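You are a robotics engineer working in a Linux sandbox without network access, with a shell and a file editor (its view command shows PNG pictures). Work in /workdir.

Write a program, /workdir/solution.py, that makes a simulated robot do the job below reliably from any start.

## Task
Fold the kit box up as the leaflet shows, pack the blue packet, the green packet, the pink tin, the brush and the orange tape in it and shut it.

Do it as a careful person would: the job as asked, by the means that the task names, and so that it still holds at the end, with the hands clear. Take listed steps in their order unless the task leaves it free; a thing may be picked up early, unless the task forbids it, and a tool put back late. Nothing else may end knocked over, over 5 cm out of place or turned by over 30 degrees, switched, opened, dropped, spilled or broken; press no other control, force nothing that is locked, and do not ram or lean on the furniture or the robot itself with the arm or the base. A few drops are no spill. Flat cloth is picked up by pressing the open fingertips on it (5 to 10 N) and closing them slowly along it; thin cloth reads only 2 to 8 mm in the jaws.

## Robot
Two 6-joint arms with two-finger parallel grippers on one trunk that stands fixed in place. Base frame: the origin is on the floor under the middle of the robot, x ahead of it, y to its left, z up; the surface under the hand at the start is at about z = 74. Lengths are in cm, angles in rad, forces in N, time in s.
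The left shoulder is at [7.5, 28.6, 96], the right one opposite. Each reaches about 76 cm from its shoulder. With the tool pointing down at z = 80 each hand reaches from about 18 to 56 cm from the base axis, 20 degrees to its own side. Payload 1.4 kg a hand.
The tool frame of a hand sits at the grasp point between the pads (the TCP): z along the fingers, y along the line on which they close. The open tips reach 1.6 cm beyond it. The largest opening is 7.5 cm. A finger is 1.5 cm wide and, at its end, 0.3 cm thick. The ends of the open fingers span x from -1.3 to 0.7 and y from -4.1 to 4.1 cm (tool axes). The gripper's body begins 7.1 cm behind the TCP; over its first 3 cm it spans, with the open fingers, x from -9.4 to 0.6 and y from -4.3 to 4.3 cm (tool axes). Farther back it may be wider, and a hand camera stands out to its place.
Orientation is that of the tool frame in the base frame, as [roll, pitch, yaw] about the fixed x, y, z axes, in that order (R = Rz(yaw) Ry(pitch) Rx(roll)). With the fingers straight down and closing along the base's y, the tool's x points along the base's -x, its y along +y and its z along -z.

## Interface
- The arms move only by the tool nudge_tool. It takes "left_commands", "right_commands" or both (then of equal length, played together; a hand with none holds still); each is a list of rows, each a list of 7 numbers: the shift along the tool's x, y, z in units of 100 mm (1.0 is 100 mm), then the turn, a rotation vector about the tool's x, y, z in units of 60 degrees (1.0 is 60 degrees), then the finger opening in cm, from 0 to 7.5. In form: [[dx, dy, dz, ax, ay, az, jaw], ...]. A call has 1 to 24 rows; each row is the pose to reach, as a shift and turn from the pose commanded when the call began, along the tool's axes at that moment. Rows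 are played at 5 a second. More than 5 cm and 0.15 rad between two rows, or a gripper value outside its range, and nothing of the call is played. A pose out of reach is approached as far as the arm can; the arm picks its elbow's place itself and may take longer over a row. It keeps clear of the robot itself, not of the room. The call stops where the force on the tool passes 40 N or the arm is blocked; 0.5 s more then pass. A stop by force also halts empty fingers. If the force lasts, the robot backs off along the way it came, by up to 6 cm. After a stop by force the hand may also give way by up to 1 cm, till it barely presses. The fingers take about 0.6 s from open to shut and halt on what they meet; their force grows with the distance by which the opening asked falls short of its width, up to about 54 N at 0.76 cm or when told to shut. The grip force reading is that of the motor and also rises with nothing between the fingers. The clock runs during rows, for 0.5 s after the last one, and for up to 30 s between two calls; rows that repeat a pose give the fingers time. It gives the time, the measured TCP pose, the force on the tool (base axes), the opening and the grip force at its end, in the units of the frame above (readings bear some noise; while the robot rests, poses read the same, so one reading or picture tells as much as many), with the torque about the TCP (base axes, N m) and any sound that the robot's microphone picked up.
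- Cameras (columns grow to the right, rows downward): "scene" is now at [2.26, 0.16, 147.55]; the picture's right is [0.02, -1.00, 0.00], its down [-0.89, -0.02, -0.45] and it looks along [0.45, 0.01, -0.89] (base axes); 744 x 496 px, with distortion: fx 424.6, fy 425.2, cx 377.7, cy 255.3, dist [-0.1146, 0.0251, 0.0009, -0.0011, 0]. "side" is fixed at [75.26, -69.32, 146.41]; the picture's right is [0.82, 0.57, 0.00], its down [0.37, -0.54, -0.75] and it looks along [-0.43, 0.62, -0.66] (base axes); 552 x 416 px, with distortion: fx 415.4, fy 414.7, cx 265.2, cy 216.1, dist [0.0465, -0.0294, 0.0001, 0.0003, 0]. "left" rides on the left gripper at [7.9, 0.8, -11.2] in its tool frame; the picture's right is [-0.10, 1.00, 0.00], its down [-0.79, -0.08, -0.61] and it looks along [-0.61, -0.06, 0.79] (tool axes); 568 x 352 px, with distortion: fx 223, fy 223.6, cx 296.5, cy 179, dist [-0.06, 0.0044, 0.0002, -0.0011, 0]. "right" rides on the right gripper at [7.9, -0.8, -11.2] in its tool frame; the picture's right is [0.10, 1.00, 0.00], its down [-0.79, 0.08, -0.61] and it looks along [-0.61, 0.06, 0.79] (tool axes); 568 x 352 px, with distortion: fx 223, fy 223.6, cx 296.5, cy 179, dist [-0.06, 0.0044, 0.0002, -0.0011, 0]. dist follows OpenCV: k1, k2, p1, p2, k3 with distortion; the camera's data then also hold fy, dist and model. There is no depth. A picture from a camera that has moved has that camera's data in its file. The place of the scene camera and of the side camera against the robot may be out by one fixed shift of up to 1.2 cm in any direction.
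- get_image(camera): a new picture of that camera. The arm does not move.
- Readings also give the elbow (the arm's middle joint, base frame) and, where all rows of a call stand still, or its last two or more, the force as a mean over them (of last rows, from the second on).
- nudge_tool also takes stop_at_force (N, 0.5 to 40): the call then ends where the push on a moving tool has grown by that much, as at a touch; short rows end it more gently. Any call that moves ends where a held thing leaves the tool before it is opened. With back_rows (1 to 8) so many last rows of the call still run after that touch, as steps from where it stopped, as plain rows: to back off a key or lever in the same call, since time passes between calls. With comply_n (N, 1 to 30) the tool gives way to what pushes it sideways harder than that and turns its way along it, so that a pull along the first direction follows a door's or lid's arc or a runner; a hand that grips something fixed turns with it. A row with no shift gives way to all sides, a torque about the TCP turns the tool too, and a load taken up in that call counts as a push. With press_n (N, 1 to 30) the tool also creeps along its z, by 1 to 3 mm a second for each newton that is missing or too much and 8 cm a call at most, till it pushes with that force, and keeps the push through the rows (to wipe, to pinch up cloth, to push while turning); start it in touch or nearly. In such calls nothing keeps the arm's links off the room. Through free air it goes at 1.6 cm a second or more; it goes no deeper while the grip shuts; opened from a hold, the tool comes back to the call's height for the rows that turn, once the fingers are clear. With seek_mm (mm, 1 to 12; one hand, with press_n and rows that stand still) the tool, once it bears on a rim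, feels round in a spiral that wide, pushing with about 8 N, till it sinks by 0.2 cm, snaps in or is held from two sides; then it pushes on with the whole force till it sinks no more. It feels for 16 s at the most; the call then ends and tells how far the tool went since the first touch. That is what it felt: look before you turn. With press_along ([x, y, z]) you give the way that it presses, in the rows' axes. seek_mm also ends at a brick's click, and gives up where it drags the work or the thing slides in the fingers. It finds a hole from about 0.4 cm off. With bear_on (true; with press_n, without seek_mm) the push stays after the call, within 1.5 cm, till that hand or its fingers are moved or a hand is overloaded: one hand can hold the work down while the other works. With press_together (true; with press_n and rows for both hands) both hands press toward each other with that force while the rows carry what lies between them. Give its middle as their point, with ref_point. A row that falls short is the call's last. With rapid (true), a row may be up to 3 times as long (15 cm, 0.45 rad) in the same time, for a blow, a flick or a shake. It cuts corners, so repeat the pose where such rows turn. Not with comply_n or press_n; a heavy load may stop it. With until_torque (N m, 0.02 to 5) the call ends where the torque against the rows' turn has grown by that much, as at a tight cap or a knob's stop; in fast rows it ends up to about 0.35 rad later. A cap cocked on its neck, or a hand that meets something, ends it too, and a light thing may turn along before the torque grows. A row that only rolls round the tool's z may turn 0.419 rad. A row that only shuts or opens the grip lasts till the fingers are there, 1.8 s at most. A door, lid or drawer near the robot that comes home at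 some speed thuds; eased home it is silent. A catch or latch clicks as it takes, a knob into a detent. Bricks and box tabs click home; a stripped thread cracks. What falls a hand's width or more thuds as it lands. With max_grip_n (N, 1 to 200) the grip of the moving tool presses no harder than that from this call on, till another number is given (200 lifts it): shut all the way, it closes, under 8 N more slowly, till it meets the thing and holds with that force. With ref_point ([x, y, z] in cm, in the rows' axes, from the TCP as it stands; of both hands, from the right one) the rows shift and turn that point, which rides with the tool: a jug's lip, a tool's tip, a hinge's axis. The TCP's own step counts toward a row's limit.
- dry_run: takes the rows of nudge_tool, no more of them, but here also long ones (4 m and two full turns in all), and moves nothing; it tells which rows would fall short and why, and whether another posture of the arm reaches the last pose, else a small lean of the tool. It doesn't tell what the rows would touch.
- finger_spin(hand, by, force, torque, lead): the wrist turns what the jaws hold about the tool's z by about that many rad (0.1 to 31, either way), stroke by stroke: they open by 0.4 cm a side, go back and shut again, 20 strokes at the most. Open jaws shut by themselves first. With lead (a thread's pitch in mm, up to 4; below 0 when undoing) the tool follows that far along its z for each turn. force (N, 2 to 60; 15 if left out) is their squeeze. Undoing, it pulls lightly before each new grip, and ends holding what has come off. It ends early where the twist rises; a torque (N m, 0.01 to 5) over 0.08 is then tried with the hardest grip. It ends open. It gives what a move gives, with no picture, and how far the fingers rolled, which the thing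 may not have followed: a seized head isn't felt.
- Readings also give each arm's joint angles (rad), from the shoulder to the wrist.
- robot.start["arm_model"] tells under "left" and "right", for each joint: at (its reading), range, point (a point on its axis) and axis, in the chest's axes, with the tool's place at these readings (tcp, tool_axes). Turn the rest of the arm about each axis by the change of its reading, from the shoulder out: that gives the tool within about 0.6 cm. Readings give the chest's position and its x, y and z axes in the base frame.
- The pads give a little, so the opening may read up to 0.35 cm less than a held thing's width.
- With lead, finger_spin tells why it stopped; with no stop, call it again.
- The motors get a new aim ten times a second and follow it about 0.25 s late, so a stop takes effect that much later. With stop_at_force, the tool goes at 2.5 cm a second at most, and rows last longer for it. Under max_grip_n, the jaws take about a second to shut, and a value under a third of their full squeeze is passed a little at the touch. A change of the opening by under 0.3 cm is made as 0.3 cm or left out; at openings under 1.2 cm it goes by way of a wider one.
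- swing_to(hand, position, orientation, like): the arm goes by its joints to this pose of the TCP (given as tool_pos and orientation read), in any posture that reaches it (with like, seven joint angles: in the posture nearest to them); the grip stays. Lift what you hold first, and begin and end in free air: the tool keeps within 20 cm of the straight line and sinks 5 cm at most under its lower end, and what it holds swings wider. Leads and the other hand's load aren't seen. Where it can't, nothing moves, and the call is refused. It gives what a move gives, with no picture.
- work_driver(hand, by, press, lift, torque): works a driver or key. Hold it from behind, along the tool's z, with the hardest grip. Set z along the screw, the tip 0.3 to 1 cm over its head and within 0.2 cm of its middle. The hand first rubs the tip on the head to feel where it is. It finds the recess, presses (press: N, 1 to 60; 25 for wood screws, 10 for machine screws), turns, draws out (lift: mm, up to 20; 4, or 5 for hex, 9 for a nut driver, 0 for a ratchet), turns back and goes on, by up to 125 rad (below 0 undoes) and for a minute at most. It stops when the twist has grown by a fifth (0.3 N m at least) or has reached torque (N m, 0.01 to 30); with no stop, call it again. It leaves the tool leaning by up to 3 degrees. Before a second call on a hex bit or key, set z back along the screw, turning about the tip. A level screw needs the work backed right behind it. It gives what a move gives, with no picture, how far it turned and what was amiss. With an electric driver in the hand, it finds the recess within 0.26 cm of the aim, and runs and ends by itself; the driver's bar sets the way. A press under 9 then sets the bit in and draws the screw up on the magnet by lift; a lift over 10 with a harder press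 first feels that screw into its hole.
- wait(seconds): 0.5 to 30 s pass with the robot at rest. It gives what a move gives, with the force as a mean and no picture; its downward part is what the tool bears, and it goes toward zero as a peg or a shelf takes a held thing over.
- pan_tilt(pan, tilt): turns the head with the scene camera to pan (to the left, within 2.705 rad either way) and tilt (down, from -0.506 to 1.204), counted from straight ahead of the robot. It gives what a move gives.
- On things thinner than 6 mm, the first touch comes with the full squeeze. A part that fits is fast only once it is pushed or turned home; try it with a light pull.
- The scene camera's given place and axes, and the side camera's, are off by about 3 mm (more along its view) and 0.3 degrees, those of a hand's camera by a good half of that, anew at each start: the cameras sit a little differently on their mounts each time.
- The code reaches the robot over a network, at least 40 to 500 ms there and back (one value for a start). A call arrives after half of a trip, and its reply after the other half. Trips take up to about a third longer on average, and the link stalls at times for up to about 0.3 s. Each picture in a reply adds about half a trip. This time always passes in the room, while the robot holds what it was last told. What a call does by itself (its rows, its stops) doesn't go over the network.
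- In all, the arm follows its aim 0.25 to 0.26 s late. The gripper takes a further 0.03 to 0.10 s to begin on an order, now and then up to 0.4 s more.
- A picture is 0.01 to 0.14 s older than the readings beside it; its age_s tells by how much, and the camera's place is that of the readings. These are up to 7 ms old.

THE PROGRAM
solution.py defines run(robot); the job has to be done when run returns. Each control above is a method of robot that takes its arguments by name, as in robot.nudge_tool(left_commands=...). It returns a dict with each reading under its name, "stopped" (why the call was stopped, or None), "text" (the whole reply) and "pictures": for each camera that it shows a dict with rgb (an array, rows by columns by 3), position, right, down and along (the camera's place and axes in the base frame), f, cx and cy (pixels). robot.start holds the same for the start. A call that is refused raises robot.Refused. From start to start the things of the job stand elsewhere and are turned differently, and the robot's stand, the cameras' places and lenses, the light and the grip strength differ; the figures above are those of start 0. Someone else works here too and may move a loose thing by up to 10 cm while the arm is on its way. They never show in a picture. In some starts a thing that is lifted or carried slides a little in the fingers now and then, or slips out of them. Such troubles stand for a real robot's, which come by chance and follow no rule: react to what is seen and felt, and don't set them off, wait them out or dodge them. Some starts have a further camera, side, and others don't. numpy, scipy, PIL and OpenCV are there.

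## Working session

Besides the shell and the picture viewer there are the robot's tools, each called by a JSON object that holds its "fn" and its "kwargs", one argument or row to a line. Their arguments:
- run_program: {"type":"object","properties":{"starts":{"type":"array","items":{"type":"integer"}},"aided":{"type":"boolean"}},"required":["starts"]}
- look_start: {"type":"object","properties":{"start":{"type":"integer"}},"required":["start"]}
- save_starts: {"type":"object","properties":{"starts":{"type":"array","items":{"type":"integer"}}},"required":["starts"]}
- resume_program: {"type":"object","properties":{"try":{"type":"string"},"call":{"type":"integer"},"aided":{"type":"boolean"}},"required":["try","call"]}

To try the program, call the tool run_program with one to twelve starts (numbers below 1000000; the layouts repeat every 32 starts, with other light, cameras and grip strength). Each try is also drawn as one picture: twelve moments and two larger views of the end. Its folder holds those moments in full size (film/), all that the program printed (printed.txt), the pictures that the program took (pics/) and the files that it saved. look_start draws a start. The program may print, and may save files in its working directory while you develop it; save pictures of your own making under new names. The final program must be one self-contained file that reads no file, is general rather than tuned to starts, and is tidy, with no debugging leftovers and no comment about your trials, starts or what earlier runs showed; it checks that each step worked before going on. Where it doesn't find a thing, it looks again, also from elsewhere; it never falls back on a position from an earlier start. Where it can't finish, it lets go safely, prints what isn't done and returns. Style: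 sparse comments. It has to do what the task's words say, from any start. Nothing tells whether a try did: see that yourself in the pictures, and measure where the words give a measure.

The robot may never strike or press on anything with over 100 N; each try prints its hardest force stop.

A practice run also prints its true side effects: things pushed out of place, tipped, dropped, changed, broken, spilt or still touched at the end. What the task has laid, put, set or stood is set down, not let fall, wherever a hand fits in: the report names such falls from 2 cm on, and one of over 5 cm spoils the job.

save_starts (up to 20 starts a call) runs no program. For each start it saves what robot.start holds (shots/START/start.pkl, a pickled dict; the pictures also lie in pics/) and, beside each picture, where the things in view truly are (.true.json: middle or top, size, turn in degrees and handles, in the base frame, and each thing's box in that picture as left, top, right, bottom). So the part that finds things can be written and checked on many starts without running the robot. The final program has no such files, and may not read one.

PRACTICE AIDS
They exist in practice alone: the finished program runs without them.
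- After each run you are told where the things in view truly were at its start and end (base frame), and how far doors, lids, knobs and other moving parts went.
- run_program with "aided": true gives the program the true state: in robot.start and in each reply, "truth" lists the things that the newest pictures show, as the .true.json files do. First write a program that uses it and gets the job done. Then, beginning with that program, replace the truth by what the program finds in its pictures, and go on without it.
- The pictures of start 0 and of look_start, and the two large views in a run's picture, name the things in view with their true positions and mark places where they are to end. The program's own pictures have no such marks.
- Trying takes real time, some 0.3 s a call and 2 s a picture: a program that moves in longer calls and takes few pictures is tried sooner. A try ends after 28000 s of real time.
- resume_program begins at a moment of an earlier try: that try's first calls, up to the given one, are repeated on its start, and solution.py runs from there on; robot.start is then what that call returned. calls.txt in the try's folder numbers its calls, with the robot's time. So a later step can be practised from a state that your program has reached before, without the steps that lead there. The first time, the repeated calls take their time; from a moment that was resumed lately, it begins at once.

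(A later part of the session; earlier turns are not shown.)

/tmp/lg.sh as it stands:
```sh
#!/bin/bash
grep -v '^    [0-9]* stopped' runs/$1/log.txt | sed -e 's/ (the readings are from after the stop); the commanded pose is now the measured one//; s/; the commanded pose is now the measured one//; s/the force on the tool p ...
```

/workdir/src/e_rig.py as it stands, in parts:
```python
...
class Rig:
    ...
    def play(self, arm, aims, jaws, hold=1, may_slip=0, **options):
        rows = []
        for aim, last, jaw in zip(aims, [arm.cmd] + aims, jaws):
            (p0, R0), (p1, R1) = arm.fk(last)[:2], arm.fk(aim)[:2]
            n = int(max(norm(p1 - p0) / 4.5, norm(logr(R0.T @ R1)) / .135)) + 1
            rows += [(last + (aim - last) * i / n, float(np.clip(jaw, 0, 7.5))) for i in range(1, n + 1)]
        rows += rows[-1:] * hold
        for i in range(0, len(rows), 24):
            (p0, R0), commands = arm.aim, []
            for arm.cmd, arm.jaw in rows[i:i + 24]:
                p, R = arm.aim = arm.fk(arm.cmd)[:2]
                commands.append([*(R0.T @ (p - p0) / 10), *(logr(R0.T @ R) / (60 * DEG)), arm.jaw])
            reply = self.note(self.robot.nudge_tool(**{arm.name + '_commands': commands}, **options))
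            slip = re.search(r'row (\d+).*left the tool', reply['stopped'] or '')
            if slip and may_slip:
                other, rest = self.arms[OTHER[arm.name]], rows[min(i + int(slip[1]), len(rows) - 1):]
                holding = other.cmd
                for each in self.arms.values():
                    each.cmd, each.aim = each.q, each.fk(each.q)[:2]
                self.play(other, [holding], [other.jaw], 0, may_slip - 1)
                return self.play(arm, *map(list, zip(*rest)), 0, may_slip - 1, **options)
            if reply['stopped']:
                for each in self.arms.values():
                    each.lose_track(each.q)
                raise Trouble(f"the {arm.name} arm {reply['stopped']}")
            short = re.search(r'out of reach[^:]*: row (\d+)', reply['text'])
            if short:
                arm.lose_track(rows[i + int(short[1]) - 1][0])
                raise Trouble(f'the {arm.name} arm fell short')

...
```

View /workdir/v/a.png

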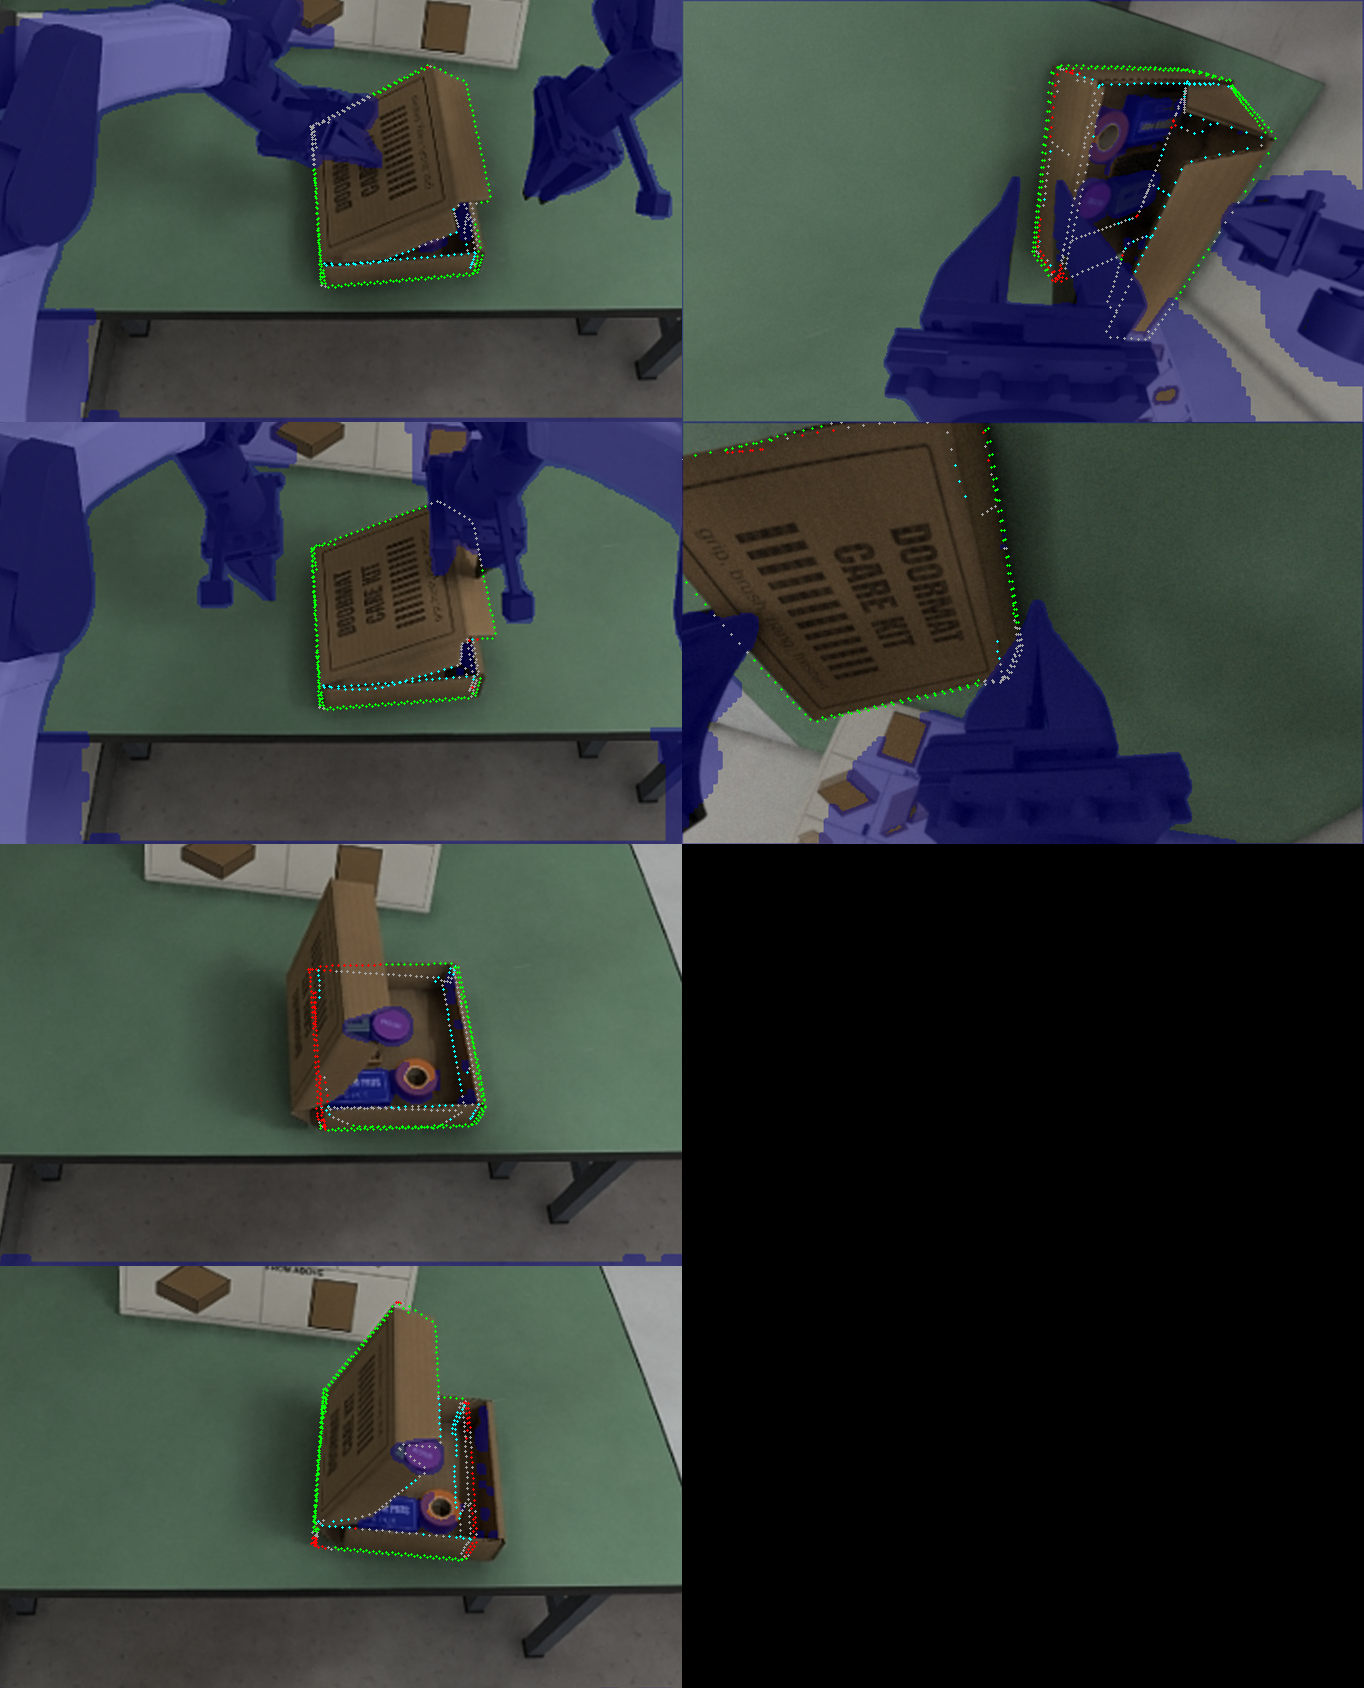

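```bash
cd /workdir; sed -n '/^def cap_stroke/,$p' src/g_strokes.py; sed -n '/^def push_stroke/,/^def clasp_stroke/p' src/g_strokes.py; sed -n 705,729p runs/137_start103/calls.txt | tr '\n' ';' | sed 's/nudge_tool/n/g'; echo; awk '$1>=705 && $1<=729' runs/137_start103/forces.txt | cut -c1-200; grep -h " cap . m[0-9.]* [57] " runs/137_*/log.txt runs/134_*/log.txt | sed 's/  */ /g; s/\[ /[/g' | cut -d' ' -f3- | cut -c1-130 | awk 'NR%2==1{a=$0} NR%2==0{print a" || "$0}' | sed 's/cap . m[0-9.]* //g; s/| \[[^]]*\]//g' | cut -c1-200
```

```text
def cap_stroke(start, flap):
    """The open fingers straddle the lid's end: one bends the flap in behind the front wall, the other presses the lid home."""
    t, flip, rock, jaw = grid((-5, 0, 5), (1, -1), np.arange(-24, 25, 8), (4.4, 5.))
    rest, reach, taken = min(flap, 90.), 3.15, max(64., start + 2)

    def astride(touch, end, lean, force, lift):
        middle = touch + along(end * jaw / 2, heading(lean)) + along(.65 * abs(np.sin(rock * DEG)) + lift, EZ)
        return key(middle + along(t, EX), rolled(PANELS['front'], -lean, rock, flip), jaw, force, cross(touch - middle, force))

    def bending(lid, flap, down=2., lift=0.):
        slope, normal = 88 + lid, heading(178 + lid + flap)
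        lean = np.arcsin(reach * np.sin(flap * DEG) / jaw) / DEG + slope - 180
        touch = lid_point(88, slope, 17.35) + reach * heading(slope + flap) - CARD / 2 * normal
        return astride(touch, 1, lean, (flap - rest) * .45 / reach * normal - down * EZ, lift)

    def pressing(lid, lean, down, lift=0.):
        return astride(lid_point(88, 88 + lid, 14, -CARD / 2), -1, lean + 0 * t, -down * EZ, lift)

    keys = [bending(start, rest, 0, 5), bending(start, rest, 0, 2), bending(taken, rest)]
    keys += [bending(taken + (70 - taken) * k, rest + (108 - rest) * k, 1.) for k in (1 / 3, 2 / 3, 1)] + [bending(76, 106), bending(81, 101)]
    keys += [pressing(86, 12, 6), pressing(92, -5, 16), pressing(92, -5, 0), pressing(92, -5, 0, 7)]
    return Stroke(keys, abs(t) / 15 + abs(rock) / 20, -1)


def prop_stroke():
    """The shut fingers stand on the table against the back wall."""
    t, flip, rock, lean = grid((-4, 0, 4), (1, -1), np.arange(-24, 25, 8), (12, 19))
    R = rolled(PANELS['front'], lean, rock, flip)
    tip = along(t, EX) + 9.7 * EY + along(.65 * abs(np.sin(rock * DEG)), EZ)
    keys = [key(tip + vec(0, 4, 9), R), key(tip + vec(0, 2.5, 1), R), key(tip + .7 * EZ, R), key(tip, R, 0, -18 * EZ)]
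    return Stroke(keys + [key(tip, R), key(tip + vec(0, 3, 8), R)], abs(t) / 15 + abs(rock) / 20, 1)
def push_stroke(box):
    """The shut fingers reach under the lid's end and push it over, till it is two thirds shut."""
    t, first_lean, last_turn, last_lean = grid((-5, 0, 5), (25, 32, 40), (-80, -55, -30, 0, 30, 55, 80), (15, 25, 35))
    first = vec(box.angle['back'], box.angle['lid'])
    upright = vec(118, 0) + max(29, first[1]) * vec(-1, 1)
    depth = np.clip((lid_end(box)[2] - 1.8) / np.cos(first_lean * DEG), 1.5, 3.5)

    def at(back, lid, push=0., down=0., gap=0., lift=0.):
        slope = back + lid
        share = np.clip((slope - 45) / 100, 0, 1)
        lean = first_lean + (last_lean - first_lean) * share
        deep = depth + (5.5 - depth) * min(1., 1.5 * share) + max(0., slope - 118) / 10
        R = scoop(lean, last_turn * share)
        under = lid_point(back, slope, 17.35, -.15, t) + along(deep, R[:, :, 2])
        corner = np.where((slope < 90 - lean)[:, None], under, lid_point(back, slope, 17.35 - deep, -.15, t))
        tip = corner - along(.65 * np.clip(4 * R[:, :, 0] @ heading(slope + 90), -1, 1), R[:, :, 0])
        inward = -heading(slope) * np.clip((115 - slope) / 30, 0, 3) * (push > 0)
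        return key(tip + gap * EY + lift * EZ, R, 0., push * heading(slope + 90) + inward - down * EZ)

    keys = [at(*first, gap=5, lift=6), at(*first, gap=5), at(*first, .1)]
    keys += [at(*(first + (upright - first) * k), 1.5 + k) for k in (.2, .4, .6, .8, 1)] + [at(*upright, 2.4)]
    keys += [at(89, 46, 2.5, .5), at(89, 58, 2.5, 1), at(89, 58, gap=5, lift=4)]
    return Stroke(keys, abs(t) / 20 + abs(last_turn) / 120 + (40 - first_lean) / 15 + (35 - last_lean) / 60, 1)


def clasp_stroke():
705 1677.8 s get_image;706 1683.6 s n;707 1685.4 s n;708 1687.0 s n;709 1688.4 s n;710 1689.8 s n;711 1691.3 s n;712 1692.7 s n;713 1694.1 s n;714 1695.5 s n;715 1697.0 s n;716 1698.5 s n;717 1700.0 s n;718 1701.5 s n;719 1703.0 s n;720 1704.6 s n;721 1705.9 s n;722 1707.3 s n;723 1708.7 s n;724 1713.2 s n;725 1715.2 s n;726 1718.3 s n;727 1722.8 s n;728 1727.1 s n;729 1727.5 s get_image;
706 l plan [  0.   0. -18.] read [ 0.   0.2 18.1] felt [  0.6  -0.3 -16.7] q [0.4 1.  1.2 0.8 1.4 0.5] tip [46.9  8.3 73.4] z [ 0.  -0.2 -1. ] w 0.0 
5 [1.8 3. -0.8] [-4.2 9.6] [-5.1 9.5]  [0.4 -0.2 -0.4] fla 54/129 || 7 [1.8 3. -0.8] [-5.8 6.6] [-6. 6.8]  [0.4 -0.9 -0.4] lid 66/79
5 [0.7 -3. -1. ] [-4.5 9.8] [-5.1 9.5]  [-0.3 1.4 0.3] fla 56/121 || 7 [2. -2.8 -0.5] [-6. 6.6] [-6. 6.8]  [0.3 1.9 2.3] lid 63/82 fla 56/118
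5 [0.9 -3. -0.8] [-4.6 9.6] [-5.1 9.4]  [-1. 0.6 0.2] fla 54/121 || 7 [0.6 -2.4 -0.5] [-6.1 6.5] [-6. 6.7]  [-0.9 0.5 0.2] bac 91/87 lid 65/83 fla 54/105
5 [0.3 -2.3 -0.2] [-4.9 9.5] [-5.1 9.3]  [0.8 -0. -0.9] fla 56/116 || 7 [0.2 -2.5 -0.7] [-6.1 6.5] [-6. 6.6]  [0.8 -0.1 -0.9] bac 91/88 lid 64/80
5 [1.7 3. -0.6] [-4.4 9.7] [-5.1 9.5]  fla 52/121 || 7 [1.7 3. -0.6] [-5.8 6.7] [-6. 6.8]  bac 87/90 lid 65/78 fla 52/118
5 [0.7 2.8 -0.6] [-4.9 9.7] [-5.1 9.4]  [-0.4 -0.1 0.9] fla 56/111 || 7 [1.1 2. -0.1] [-6.1 6.8] [-6. 6.7]  lid 67/81
5 [1.2 -2.9 -0.7] [-4.8 9.5] [-5.1 9.4]  [0.3 0.7 -0.2] fla 55/116 || 7 [1. -2.3 -0.7] [-6.1 6.5] [-6. 6.7]  [0.4 0.6 -0.2] bac 89/86 lid 64/82 fla 55/105
5 [1.1 -3. -0.9] [-4.5 9.6] [-5.1 9.4]  [-0.3 0.3 -0.3] fla 53/118 || 7 [1.3 -2.5 -0.5] [-6. 6.7] [-6. 6.7]  [-0.3 0.1 -0.3] bac 88/86 lid 65/82 fla 53/103
5 [0.8 2.2 -0.3] [-5.1 9.5] [-5.1 9.4]  lid 65/72 fla 46/101 || 7 [1.5 1.9 -0.4] [-6. 6.5] [-6. 6.7]  [0. 0.3 -0.5] fla 46/102
5 [-0.2 -3. -0.8] [-4.4 9.5] [-5.1 9.3]  fla 55/126 || 7 [1.1 -2.8 -0.6] [-5.9 6.4] [-6. 6.6]  [0.3 0.1 -0. ] lid 61/79 fla 55/116
5 [-1.4 -3. -1. ] [-4.9 9.7] [-5.1 9.3]  [0.5 0.4 -0.8] fla 51/112 || 7 [0.3 -1.2 -0.4] [-6.2 6.5] [-6. 6.6]  [0.6 0.2 -0.8] lid 62/82 fla 51/98
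5 [-0.5 -2.3 -0.9] [-4.8 9.5] [-5.1 9.3]  [0.2 0.6 -0.2] lid 66/72 fla 57/117 || 7 [-0.4 -1.4 -0.8] [-6.2 6.4] [-6. 6.6]  [0.2 0.5 -0.2] lid 66/82 fla 57/103
5 [1.5 2.9 -0.4] [-4.8 9.6] [-5.1 9.4]  [0.3 -0.3 -0.3] fla 46/114 || 7 [1.2 2.8 -0.5] [-6. 6.6] [-6. 6.7]  [0.4 -0.2 -1.3] fla 46/106
5 [0.6 -1.4 0. ] [-5. 9.4] [-5.1 9.3]  [0.6 0.2 -0.3] lid 65/73 fla 56/110 || 7 [0.6 -1.4 0. ] [-6.1 6.8] [-6. 6.6]  [0.6 0.1 -0.3] lid 65/82 fla 56/105
5 [-0.1 -1.6 -0.2] [-5.1 9.3] [-5.1 9.3]  [0.9 -0.2 -0.1] fla 43/97 || 7 [0. -2.7 -1. ] [-5.8 7.2] [-6. 6.6]  [0.9 -0.3 -0.1] 
5 [0.9 -2. -0.1] [-5.1 9.5] [-5.1 9.4]  [-1.1 0.5 -0.8] lid 66/74 fla 52/108 || 7 [1. -1.8 -0.3] [-5.9 6.6] [-6. 6.7]  [-1. 0.4 -0.8] lid 66/84
5 [1.1 -2.6 -0.5] [-5. 9.8] [-5.1 9.4]  [0.2 0.8 -0.6] fla 55/108 || 7 [1.1 -2.3 0. ] [-6.2 6.6] [-6. 6.7]  [0.2 0.7 0.4] lid 63/82 fla 55/100
5 [-1. -2.6 -1. ] [-4.9 9.6] [-5.1 9.3]  fla 51/100 || 7 [-1.1 -2.1 -1. ] [-6. 7.1] [-6. 6.6]  fla 51/92
5 [0.7 2.2 -0.3] [-4.9 9.4] [-5.1 9.3]  [-0.1 -0.3 0.8] lid 61/72 fla 58/111 || 7 [0.6 2.2 -0.5] [-6.2 6.6] [-6. 6.6]  lid 61/82 fla 58/100
5 [0.5 -1.9 0.3] [-5.3 9.4] [-5.1 9.3]  [0.3 -0.8 -1.3] lid 70/76 fla 43/94 || 7 [0.3 -2. -0.8] [-5.9 7.3] [-6. 6.6]  [0.3 -0.8 -1.3] lid 70/83
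```

```bash
cd /workdir; wc -l src/*.py; /tmp/lg.sh 137_start95 170 | grep -n -i -E "tape|trouble|slide|checkpoint" | head -80
```

```text
    91 src/a_base.py
   134 src/b_reach.py
   129 src/c_arm.py
    93 src/d_box.py
   177 src/d_room.py
   174 src/d_view.py
   239 src/e_rig.py
   212 src/f_eyes.py
   330 src/g_strokes.py
   399 src/h_fold.py
   179 src/i_pack.py
   118 src/j_shut.py
   121 src/x_aid.py
    39 src/x_eyes.py
    19 src/x_main.py
    17 src/z_run.py
  2471 total
2:checkpoint cal call 43
7:98 174s slide l m3.4 [48.7 1.9 0 ] [40.9 4.9 -0.6] | [41 5 -31.] [0.5 -0.2 -0 ] 
13:checkpoint flat call 156
15:181 348s slide l m4.4 [41.2 5 -0.6] [43.2 -1.1 -0.2] | [43 -1 -9.] [0.3 -0.1 -1.1] inn 19/16 fe- -21/-30
16:194 375s slide r m5.0 [43.3 -0.9 -0.2] [43.2 -6.9 0.1] | [43 -7 6.] [0.4 -0.1 -0.8] fe+ -31/-30 fe- -29/-30
17:204 390s slide r m6.3 [42.7 -6.9 0.1] [38.7 -6.9 0.2] | [38 -7 13.] [0.4 -0.1 -0.7] 
19:231 448s slide r m3.7 [38.6 -7.2 0.2] [40.5 -4.2 0.8] | [40 -4 45.] [0.5 -0.1 0.4] inn 14/16
21:259 502s slide r m6.5 [40.1 -4.3 0.8] [44.1 -4.4 0.7] | [44 -5 38.] [0.5 -0 -0.1] 
23:287 562s slide r m3.0 [44.5 -4.6 0.7] [38.4 -7.6 0.1] | [38 -8 8.] [0.4 -0.1 -0 ] 
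25:315 623s slide r m6.3 [38.2 -7.8 0.1] [38.2 -7.8 0.2] | [38 -8 12.] [0.4 -0.1 -0.8] 
27:checkpoint ears call 331
40:checkpoint front call 385
44:435 875s slide r m6.0 [39.8 -7 0.3] [47.8 -6.9 -0 ] | [48 -7 -2.] [0.5 -0.1 -0.6] 
51:505 1009s slide r m6.6 [48 -7.1 -0 ] [44 -4.2 0.1] | [44 -4 7.] [0.3 -0.1 0 ] 
54:checkpoint wings call 533
64:packing the orange tape: missed the orange tape
66:packing the orange tape: the orange tape is not found
68:packing the orange tape: the orange tape is not found
70:packing the orange tape: the orange tape is not found
72:packing the orange tape: the orange tape is not found
74:packing the orange tape: the orange tape is not found
76:packing the orange tape: the orange tape is not found
78:packing the orange tape: the orange tape is not found
80:packing the orange tape: the orange tape is not found
82:packing the orange tape: the orange tape is not found
84:packing the orange tape: the orange tape is not found
86:packing the orange tape: the orange tape is not found
88:packing: packing the orange tape is not done
90:packing the orange tape: the orange tape is not found
92:packing the orange tape: the orange tape is not found
94:packing the orange tape: the orange tape is not found
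96:packing the orange tape: the orange tape is not found
98:packing the orange tape: the orange tape is not found
100:packing the orange tape: the orange tape is not found
102:packing the orange tape: the orange tape is not found
104:packing the orange tape: the orange tape is not found
106:packing the orange tape: the orange tape is not found
108:packing the orange tape: the orange tape is not found
110:packing the orange tape: the orange tape is not found
112:packing the orange tape: the orange tape is not found
114:packing: packing the orange tape is not done
121: raise Trouble('not in the box: the ' + ', the '.join(sorted(missing)))
122:<run_path>.Trouble: not in the box: the orange tape
```

```bash
cd /workdir; cat src/d_room.py
```

```text
# ---------------------------------------------------------------- the table and what is on it

# length, width, height of the coloured part, tone
ITEMS = {'blue packet': (8., 4.5, 1.8, (-.3, .45)), 'green packet': (6.5, 4., 1.8, (-.26, -1.)), 'pink tin': (4.6, 4.6, .5, (.6, .3)),
         'brush': (8., 3., 1.8, (.12, -.2)), 'orange tape': (5., 5., 1.8, (.52, -.6))}
CELL, LEVEL = .25, TABLE + .9
CHART = np.stack(np.meshgrid(np.arange(10, 112, CELL), np.arange(-76, 76, CELL), 0., indexing='ij'), -1)[:, :, 0]
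SHEET, SLOPE = (42.5, 31.5), 75 * DEG                    # the leaflet on its stand


def disc(radius):
    return cv2.getStructuringElement(cv2.MORPH_ELLIPSE, (2 * int(radius / CELL) + 1,) * 2)


def opened(chart, radius):
    return cv2.morphologyEx(np.float32(chart), cv2.MORPH_OPEN, disc(radius))


def closed(chart, radius):
    return cv2.morphologyEx(np.float32(chart), cv2.MORPH_CLOSE, disc(radius))


def on_sheet(across, up):
    return along(across, EY) + along(up, vec(np.cos(SLOPE), 0, np.sin(SLOPE)))


def placed(points, poses):
    return points @ np.swapaxes(spin(EZ, poses[..., 2]), -1, -2) + (poses * vec(1, 1, 0) + TABLE * EZ)[..., None, :]


def charted(view, points):
    """The cells of the chart, as pixels, in front of which a view shows the points."""
    shadow = view.C + along((view.C[2] - LEVEL) / np.maximum(view.C[2] - points[..., 2], 1), points - view.C)
    return (shadow - CHART[0, 0])[..., 1::-1] / CELL


def girth(name, grow=0.):
    """Points round an item's foot."""
    length, width = ITEMS[name][:2]
    round_ = along(np.cos(np.arange(24) * np.pi / 12), EX) + along(np.sin(np.arange(24) * np.pi / 12), EY)
    return (round_ if length == width else round_ / abs(round_).max(1)[:, None]) * (vec(length, width, 0) / 2 + grow)


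class Room:
    """The table's edges, the leaflet's pose and those of the items, as last seen."""

    def __init__(self):
        self.near, self.far, self.right, self.left = -99., 199., -199., 199.
        self.leaflet, self.items, self.handled, self.stowed = None, {}, set(), set()
        self.bare = np.zeros(CHART.shape[:2], np.uint8)

    def survey(self, view, random):
        self.bare |= opened(view.likeness(CHART + TABLE * EZ, 1) > .3, 1.) > 0
        labels, stats = cv2.connectedComponentsWithStats(self.bare)[1:3]
        top = CHART[(stats[:, 4] > 1500)[labels] & (labels > 0)]
        if len(top) < 8000:
            return False
        (self.near, self.right, _), (self.far, self.left, _) = np.percentile(top, (.05, 99.95), axis=0)

        w, (across, up) = SHEET[0] / 2, grid(np.linspace(-1, 1, 15), (.4, 1.2, 3, 7, 12, 18))
        edge, rise = grid((-1, 1), np.arange(1, 14))
        paper = np.vstack([on_sheet(across * (w - .5), up), on_sheet(edge * (w - 1.3), rise)])
        around = np.vstack([on_sheet(across * w, 0) - along(up / 4 + .3, EX), on_sheet(edge * (w + .7), rise)])

        def score(poses):
            seen = view.likeness(placed(paper, poses), 1)
            beside = view.likeness(placed(around, poses), 1)
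            return beside.clip(-.3).sum(1) - np.maximum(seen, 3 * seen).sum(1) - 999 * (poses[:, 0] > self.far - 10)

        crowd = random.uniform((self.near + 20, self.right + w, -.4), (self.far - 10, self.left - w, .4), (1500, 3))
        pose, best = search(score, crowd, vec(1.5, 2, .06), random, 9)
        if best > 150:
            self.leaflet = pose
        return self.leaflet is not None

    def evidence(self, view, box):
        """For each item a chart of what speaks for it (1) and against it (-1)."""
        pixels = view.pixels(CHART + LEVEL * EZ)
        tone, light, free = pick(view.tone, pixels), pick(view.maps, pixels)[..., 2], pick(np.float32(~view.robot), pixels) > .9

        def behind(shapes):
            mask = np.zeros(light.shape, np.uint8)
            for corners in shapes:
                cv2.fillConvexPoly(mask, cv2.convexHull(np.round(charted(view, corners)).astype(np.int32)), 1)
            return cv2.dilate(mask, disc(.4)) > 0

        R, t = stacked_frames(box.pose, box.angles())
        panels = [panel.corners @ R.T + t for panel, R, t in zip(PANELS.values(), R[0], t[0])]
        free &= ~behind([np.maximum(corners, (0, -999, TABLE + 2.5)) for corners in panels if corners[:, 2].max() > TABLE + 3])
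        x, y = CHART[..., 0], CHART[..., 1]
        around = behind([placed(on_sheet(*grid(vec(-.5, .5) * SHEET[0], (0, SHEET[1]))), self.leaflet)])
        around |= (x < self.near - 4) | (x > self.far) | (y < self.right) | (y > self.left)
        tones = np.vstack([[item[3] for item in ITEMS.values()], TONES * vec(1, 1.2, 1)[:, None]])
        off = dict(zip([*ITEMS, 'grey', 'card', 'table'], norm(tone - tones[:, None, None].astype(np.float32))))
        grey = off.pop('grey')
        del off['brush']
        signs = {name: np.clip((np.min([v for n, v in off.items() if n != name], 0) - off[name]) / .15, -1, 1) for name in off}
        coloured = np.max([signs[name] for name in ITEMS if name in signs], 0) > 0
        bare = free & (off['table'] < .15)
        dark = np.median(light[bare]) - light if bare.any() else 0 * light
        ground = opened(light, .4)
        sunken = (closed(ground, 1.8) - ground) * ('brush' in self.handled)
        signs = {name: signs[name] * np.clip((grey - .08) / .12, 0, 1) for name in ITEMS if name in signs}
        signs = {name: np.maximum(sign, 2 * closed(sign > .1, 2.2) - 1) for name, sign in signs.items()}
        signs['brush'] = np.where(behind(panels), (sunken - .2) / .1, np.minimum((off['table'] - .19) / .07, (dark - .1) / .1)).clip(-1, 1)
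        signs['brush'][(closed(coloured, 1.) > 0) | (x < self.near) | ('brush' in self.stowed) & ~behind(panels[:1])] = -1
        return {name: smooth(np.where(around, -1, sign) * free, 1.) for name, sign in signs.items()}

    def spot(self, view, box, random):
        """The poses of the items that a view shows well enough, on the table or on the card."""
        found = {}
        for name, signs in self.evidence(view, box).items():
            height = ITEMS[name][2]
            points = np.array([[girth(name, grow) + z * EZ for z in (1.8 - height, 1.8)] for grow in (-1, -.45, .45, .9)])

            def marks(poses):
                seen = pick(signs, charted(view, placed(points.reshape(-1, 3), poses))).reshape(-1, *points.shape[:-1]).min(2)
                return seen[:, :2].mean((1, 2)), -seen[:, 2:].mean((1, 2))

            peaks, crowd = smooth(signs, 4) - smooth(signs, 12) / 2, []
            for k in range(4):
                i, j = np.unravel_index(peaks.argmax(), peaks.shape)
                crowd.append(CHART[i, j] + random.normal(size=(60, 3)) * vec(.8, .8, 3))
                peaks[max(i - 16, 0):i + 16, max(j - 16, 0):j + 16] = -9
            pose = search(lambda poses: np.average(marks(poses), 0, (3, 2)), np.vstack(crowd), vec(.5, .5, .15), random, 8)[0]
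            inside, outside = marks(pose[None])
            if inside > .12 and outside > .35 and inside + outside > 1.05:
                found[name] = pose
        return found

    def gap(self, balls):
        """The gap between covered arms and the leaflet or the wall beside the table."""
        gaps = self.left - 2 - balls[..., 1]
        if self.leaflet is not None:
            R, t = placement(self.leaflet)
            x, y, z = np.moveaxis((balls - t) @ R, -1, 0)
            beyond = np.stack([z * np.cos(SLOPE) - x * np.sin(SLOPE), abs(y) - SHEET[0] / 2, z - SHEET[1]], -1)
            gaps = np.minimum(gaps, norm(beyond.clip(0)) + np.minimum(beyond.max(-1), 0))
        return (gaps - RADII).min(-1) - .5

    def footing(self, tip, R, jaw, force):
        """How well the table bears fingertips that press down, or feel their way along it."""
        inside = tip[..., 0] - self.near - 1.5 - abs(R[..., 0, 1]) * jaw / 2
        return np.where((force[..., 2] < -2.5) & (tip[..., 2] < TABLE + 2.5), 2 * inside, 9).min(-1)

    def rim_gap(self, points):
        """How far points are inside the table's edges and in front of the leaflet."""
        R, t = placement(self.leaflet)
        (x, y), (ahead, aside) = points.T[:2], ((points - t) @ R).T[:2]
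        return np.minimum.reduce([x - self.near, self.left - y, y - self.right, np.maximum(-ahead, abs(aside) - SHEET[0] / 2)])

    def top(self, name, pose):
        return placed(np.vstack([girth(name), 0 * EZ]) + 1.8 * EZ, pose)

    def loose(self, skip=()):
        return np.vstack([self.top(name, pose) for name, pose in self.items.items() if name not in skip] + [np.zeros((0, 3))])

    def inland(self, margin):
        return [name for name, pose in self.items.items() if self.rim_gap(pose * vec(1, 1, 0)) > margin]

    def poise(self, rims, pose, contents):
        """How much nearer to the table's edge the box could safely lie."""
        return min(rims[:, 0].mean() - 6, pose[0] - (9 if contents else 6)) - self.near

    def fit(self, rims):
        """How much room the box has to spare on the table."""
        return self.rim_gap(np.maximum(rims, (self.near + 9, -999, 0))).min() - 1.5

    def berth(self, box, poses, skip):
        """How much room the box would have to spare among the things, which need more near the table's edge."""
        rims, gaps = box.rims(), [np.full(poses.shape[:-1], 9.)]
        fences = ConvexHull(rims[rims[:, 2] < 2.5, :2]).equations
        for name in set(self.items) - set(skip):
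            local = (self.top(name, self.items[name]) - poses[..., None, :] * vec(1, 1, 0)) @ spin(EZ, poses[..., 2])
            gaps.append((local[..., :2] @ fences[:, :2].T + fences[:, 2]).max(-1).min(-1) - np.clip(self.near + 8 - self.items[name][0], .8, 5))
        return np.min(gaps, 0)
```

```bash
cd /workdir; /tmp/lg.sh 137_start95 220 | sed -n 54,68p; cat src/i_pack.py
```

```text
checkpoint wings call 533
545 1093s carry r m5.9 blue packet 12 1.12 4.45 4.45 [-5.7 3.8 0.8] | [44 -4 7.] [0.4 -0.2 0.4] 
549 1096s packed None blue packet [-6 3.7] | [43 -4 7.] [0.3 -0.2 0.2] 
561 1125s carry r m4.7 green packet 24 0.9 3.94 3.94 [4.7 4.1 0.6] | [44 -4 7.] [0.4 -0.2 0.3] 
565 1129s packed None green packet [4.5 4 ] | [44 -4 7.] [0.4 -0.2 0.3] 
576 1154s carry r m6.0 pink tin 12 3.46 4.49 4.49 [3 -3 0.4] | [44 -4 7.] [0.4 -0.2 0.3] 
580 1158s packed None pink tin [2.7 -3.1] | [44 -4 7.] [0.4 -0.2 0.3] 
592 1187s carry l m5.6 brush 24 0.01 2.92 2.92 [-0.1 3.7 0.7] | [44 -5 7.] [0.4 -0.2 0.2] 
596 1191s packed None brush [0.2 3.9] | [44 -5 7.] [0.4 -0.2 0.3] 
 601 heard: thud, thud
packing the orange tape: missed the orange tape
607 1216s review None | [44 -5 7.] [0.4 -0.2 0.4] 
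packing the orange tape: the orange tape is not found
644 1275s review None | [44 -5 7.] [0.4 -0.2 0.3] 
packing the orange tape: the orange tape is not found

# ---------------------------------------------------------------- packing

SLOTS = {'blue packet': (-5, 3.9), 'green packet': (5.25, 3.9), 'pink tin': (3.6, -3.1), 'brush': (.25, 3.9), 'orange tape': (-3.8, -3.4)}


def across(name, yaw, rock, roll):
    """Tool orientations that close across an item, and the fingertips' offsets from the middle of its foot."""
    turn, rock, roll = grid(np.arange(0, 360, 15 if ITEMS[name][0] == ITEMS[name][1] else 180), rock, roll)
    R = spin(EZ, yaw + turn * DEG) @ spin(EY, rock * DEG) @ spin(EX, roll * DEG) @ frame(-EZ, EX)
    low = .3 + .65 * abs(R[:, 2, 0]) + ITEMS[name][1] / 2 * abs(R[:, 2, 1])
    return R, along(low, EZ) + .6 * R[:, :, 2] * vec(1, 1, 0), rock, roll


def pick_stroke(name, pose, rock):
    R, offset, rock, roll = across(name, pose[2], [rock], (-10, 0, 10))
    tip, jaw = vec(*pose[:2], TABLE) + offset, min(7.5, ITEMS[name][1] + 2.6)
    above = tip + along(8.5 - offset[:, 2], EZ) - 3 * R[:, :, 2] * vec(1, 1, 0)
    keys = [key(above, R, jaw), key(tip + 2.5 * EZ, R, jaw), key(tip + along(1.3 * abs(R[:, 2, 1]), EZ), R, jaw), key(tip, R, ITEMS[name][1])]
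    return Stroke(keys + [key(above, R, ITEMS[name][1])], abs(roll) / 6 + abs(rock - 8) / 25)


def place_stroke(name, held, hand=0):
    R, offset, rock = across(name, np.pi / 2, held + vec(-10, 0, 10), [0])[:3]
    tip, jaw = vec(*SLOTS[name], CARD) + offset, ITEMS[name][1] + .9
    above = tip + along(8.5 - offset[:, 2], EZ)
    keys = [key(above, R, jaw), key(tip + 2.5 * EZ, R, jaw), key(tip, R, jaw, -1.5 * EZ), key(above, R, jaw)]
    return Stroke(keys, abs(rock - held) / 8, hand)


def drag_stroke(name, pose, ends, cost):
    """The shut fingers reach behind an item, or else press on it, and draw it along."""
    tools, start = leanings(60, 12, 8), vec(*pose[:2], TABLE)
    i, j, behind = (a.astype(int) for a in grid(range(len(tools)), range(len(ends)), (0, 1)))
    R, pull, rim = tools[i], unit(ends[j] - start), placed(girth(name), pose) - start
    rear = norm(rim)[(pull @ unit(rim).T).argmin(1)] + 1.3 + .5 * np.clip(-dot(R[:, :, 2], pull), 0, 1)
    offset = along(1.8 - 1.4 * behind, EZ) + along(.65 * np.clip(8 * R[:, 2, 0], -1, 1), R[:, :, 0]) - along(rear * behind, pull)
    start, end, press = start + offset, ends[j] + offset, along(1.5 * behind - 4.5, EZ)
    keys = [key(start + 7 * EZ - 4 * R[:, :, 2] * vec(1, 1, 0), R), key(start + 2.2 * EZ, R), key(start, R, 0, press),
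            key(end, R, 0, along(2 - behind, pull) + press), key(end - .7 * pull, R), key(end - pull + 7 * EZ, R)]
    return Stroke(keys, cost[j] + 2 * (1 + R[:, 2, 2]) + 5 * (1 - behind))


class Packer(Folder):
    """Puts the items into the open box."""

    def footprint(self, name):
        return self.box.local(self.room.top(name, self.room.items[name]))

    def slot(self, name):
        return vec(*self.box.world(vec(*SLOTS[name], 0))[:2], self.box.pose[2] + np.pi / 2)

    def packed(self, name):
        if name not in self.contents():
            return False
        u, v = self.footprint(name).T[:2]
        return abs(u).max() < 8.9 and -6.9 < v.min() and v.max() < 8.7

    def spot_with_hand(self, names):
        self.room.items.update({name: pose for name, pose in self.room.spot(self.views[1], self.box, self.random).items() if name in names})

    def seek(self, name):
        """Look for an item with the head, and then with the hands."""
        self.room.items.pop(name, None)
        self.review()
        over_box = [self.box.pose[:2] + (-6, aside) for aside in (-8, 8)] * (name in self.room.handled)
        for x, y in over_box + list(zip(*grid((36, 52), (38, -38, 10, -10)))):
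            if name in self.room.items:
                return
            arm = self.arms['left' if y > self.box.pose[1] else 'right']
            self.viewpoint(arm, vec(x, y, TABLE + 20))
            self.glance(arm.name, 3)
            self.spot_with_hand(set(ITEMS) - set(self.room.items))
        if name in self.room.stowed:
            self.room.items.setdefault(name, self.slot(name))
        if name not in self.room.items:
            raise Trouble(f'the {name} is not found')

    def sight(self, plan, name):
        """Go above an item and look at it from there; gives how far it is from where it was."""
        self.begin(plan)
        was = self.room.items.pop(name)
        self.glance(plan.hand)
        self.spot_with_hand([name])
        if name not in self.room.items and len(self.failures) < 2:
            raise Trouble(f'the {name} is not under the hand')
        pose = self.room.items.setdefault(name, was)
        pose[2] = was[2] + wrap(pose[2] - was[2], np.pi) * (ITEMS[name][0] > ITEMS[name][1])
        ray = unit((pose - self.views[1].C) * vec(1, 1, 0))
        if norm(pose - was) < 3.5:
            pose -= (pose - was) @ ray / 2 * ray              # along its ray the hand's camera is no surer than the head's
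        return norm((pose - was) * vec(1, 1, 6))

    def drag(self, name):
        """Draw an item to where it is easy to take, or to its place if it lies in the box."""
        start = vec(*self.room.items[name][:2], TABLE)
        if name in self.contents():
            ends, cost = self.box.world(vec(*SLOTS[name], 0))[None], np.zeros(1)
        else:
            way, far = grid(np.arange(16) * np.pi / 8, (5, 9, 14, 19))
            ends = start + along(far * np.cos(way), EX) + along(far * np.sin(way), EY)
            things = np.vstack([self.box.world(self.box.rims()), self.room.loose([name])])[:, :2]
            gaps = norm(np.linspace(start, ends, 5)[1:, :, None, :2] - things).min(-1) - ITEMS[name][0] / 2
            reach = np.hypot(ends[:, 0] - 6, abs(ends[:, 1]) - 30)
            cost = (np.exp(1 - gaps / 1.5).clip(0, 9).sum(0) + np.exp((reach - 48) / 7) + np.exp((28 - reach) / 3) + far / 20
                    + 99 * (self.room.rim_gap(ends) < 6))
            ends, cost = ends[np.argsort(cost)[:5]], np.sort(cost)[:5]
        plan = self.choose(drag_stroke(name, self.room.items[name], ends, cost), self.obstacles([name]))
        if plan.margin < -.6:
            raise Trouble(f'the {name} is out of reach')
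        if self.sight(plan, name) < 3:
            shift = vec(*self.room.items[name][:2], TABLE) - start
            keys = [key(tip + shift, *rest) for tip, *rest in plan.keys]
            self.move(plan.arm, keys[:3], step=1., hold=3)
            self.move(plan.arm, keys[3:], step=1.)
            self.seek(name)
            if norm(self.room.items[name][:2] - start[:2]) < 2:
                self.failures.append(plan)
        self.log('drag', plan, name, start[:2], plan.keys[3][0][:2], self.room.items[name], plan.keys[0][1][2])

    def carry(self, name, pick, rock):
        arm, width = pick.arm, ITEMS[name][1]
        keys = pick_stroke(name, self.room.items[name], rock).keys(pick.index)
        self.move(arm, keys[:2] + [key(*keys[2][:3], -min(len(self.failures), 3) * EZ)], step=1.5)
        held = self.grip(arm, 0, 18, hold=5)
        del self.room.items[name]
        if abs(held - width) > .9:
            raise Trouble(f'missed the {name}')
        self.room.handled.add(name)
        self.room.stowed.discard(name)
        self.move(arm, [key(*k[:2]) for k in keys[3:]], step=1.5)
        place = self.plan(place_stroke(name, rock), others=self.arms[OTHER[arm.name]].balls(), hands=[arm.name])
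        self.park(self.arms[OTHER[arm.name]], place.balls())
        self.travel(arm, key(*place.keys[0][:2]), 4., .1)
        self.glance(arm.name)
        keys = self.again(place, place_stroke(name, rock))
        self.move(arm, [key(*k[:2], 0, k[3]) for k in keys[:3]], step=1.2)
        self.log('carry', pick, name, rock, place.margin, held, arm.width, self.box.local(arm.pose()[0]))
        if abs(arm.width - width) > .9:
            raise Trouble(f'lost the {name}')
        self.grip(arm, keys[3][2], hold=4)
        self.room.stowed.add(name)
        self.move(arm, keys[3:], step=1.5)
        self.room.items[name] = self.slot(name)
        self.look(arm.name)
        self.spot_with_hand([name])

    def pack(self, name):
        def step():
            if name not in self.room.items:
                self.seek(name)
            if self.packed(name):
                return
            options = []
            for hand, rock in [(hand, rock) for hand in HANDS for rock in (-12, 0, 12, 24, 34)]:
                pick = self.choose(pick_stroke(name, self.room.items[name], rock), self.obstacles([name]), hands=[hand])
                stretched = posture(pick.arm.side, *pick.keys[3][:2])[1] < 3.3 - len(self.failures) % 4
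                if pick.margin > -.2 and not stretched:
                    place = self.choose(place_stroke(name, rock).moved(*placement(self.box.pose)), self.obstacles([name]), hands=[hand])
                    options.append((pick.score + min(place.score, 30 - place.margin), place.margin, pick, rock))
            if not options:
                return self.drag(name)
            margin, pick, rock = min(options, key=lambda option: option[0])[1:]
            if margin < -.3:
                pose = self.box.pose
                self.suit(place_stroke(name, rock, pick.arm.side * np.sign(np.cos(pose[2]))))
                if self.box.pose is not pose:
                    return
            if self.sight(pick, name) < 2:
                self.carry(name, pick, rock)
            self.log('packed', None, name, self.box.local(self.room.items[name] * vec(1, 1, 0))[:2])
        self.persist('packing the ' + name, lambda: self.packed(name), step, 12)

    def pack_all(self):
        for name in list(ITEMS) * 2:
            self.attempt('packing', lambda: self.pack(name))
        missing = set(ITEMS) - set(self.contents()) - (self.room.stowed - set(self.room.items))
        if missing:
            raise Trouble('not in the box: the ' + ', the '.join(sorted(missing)))
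```

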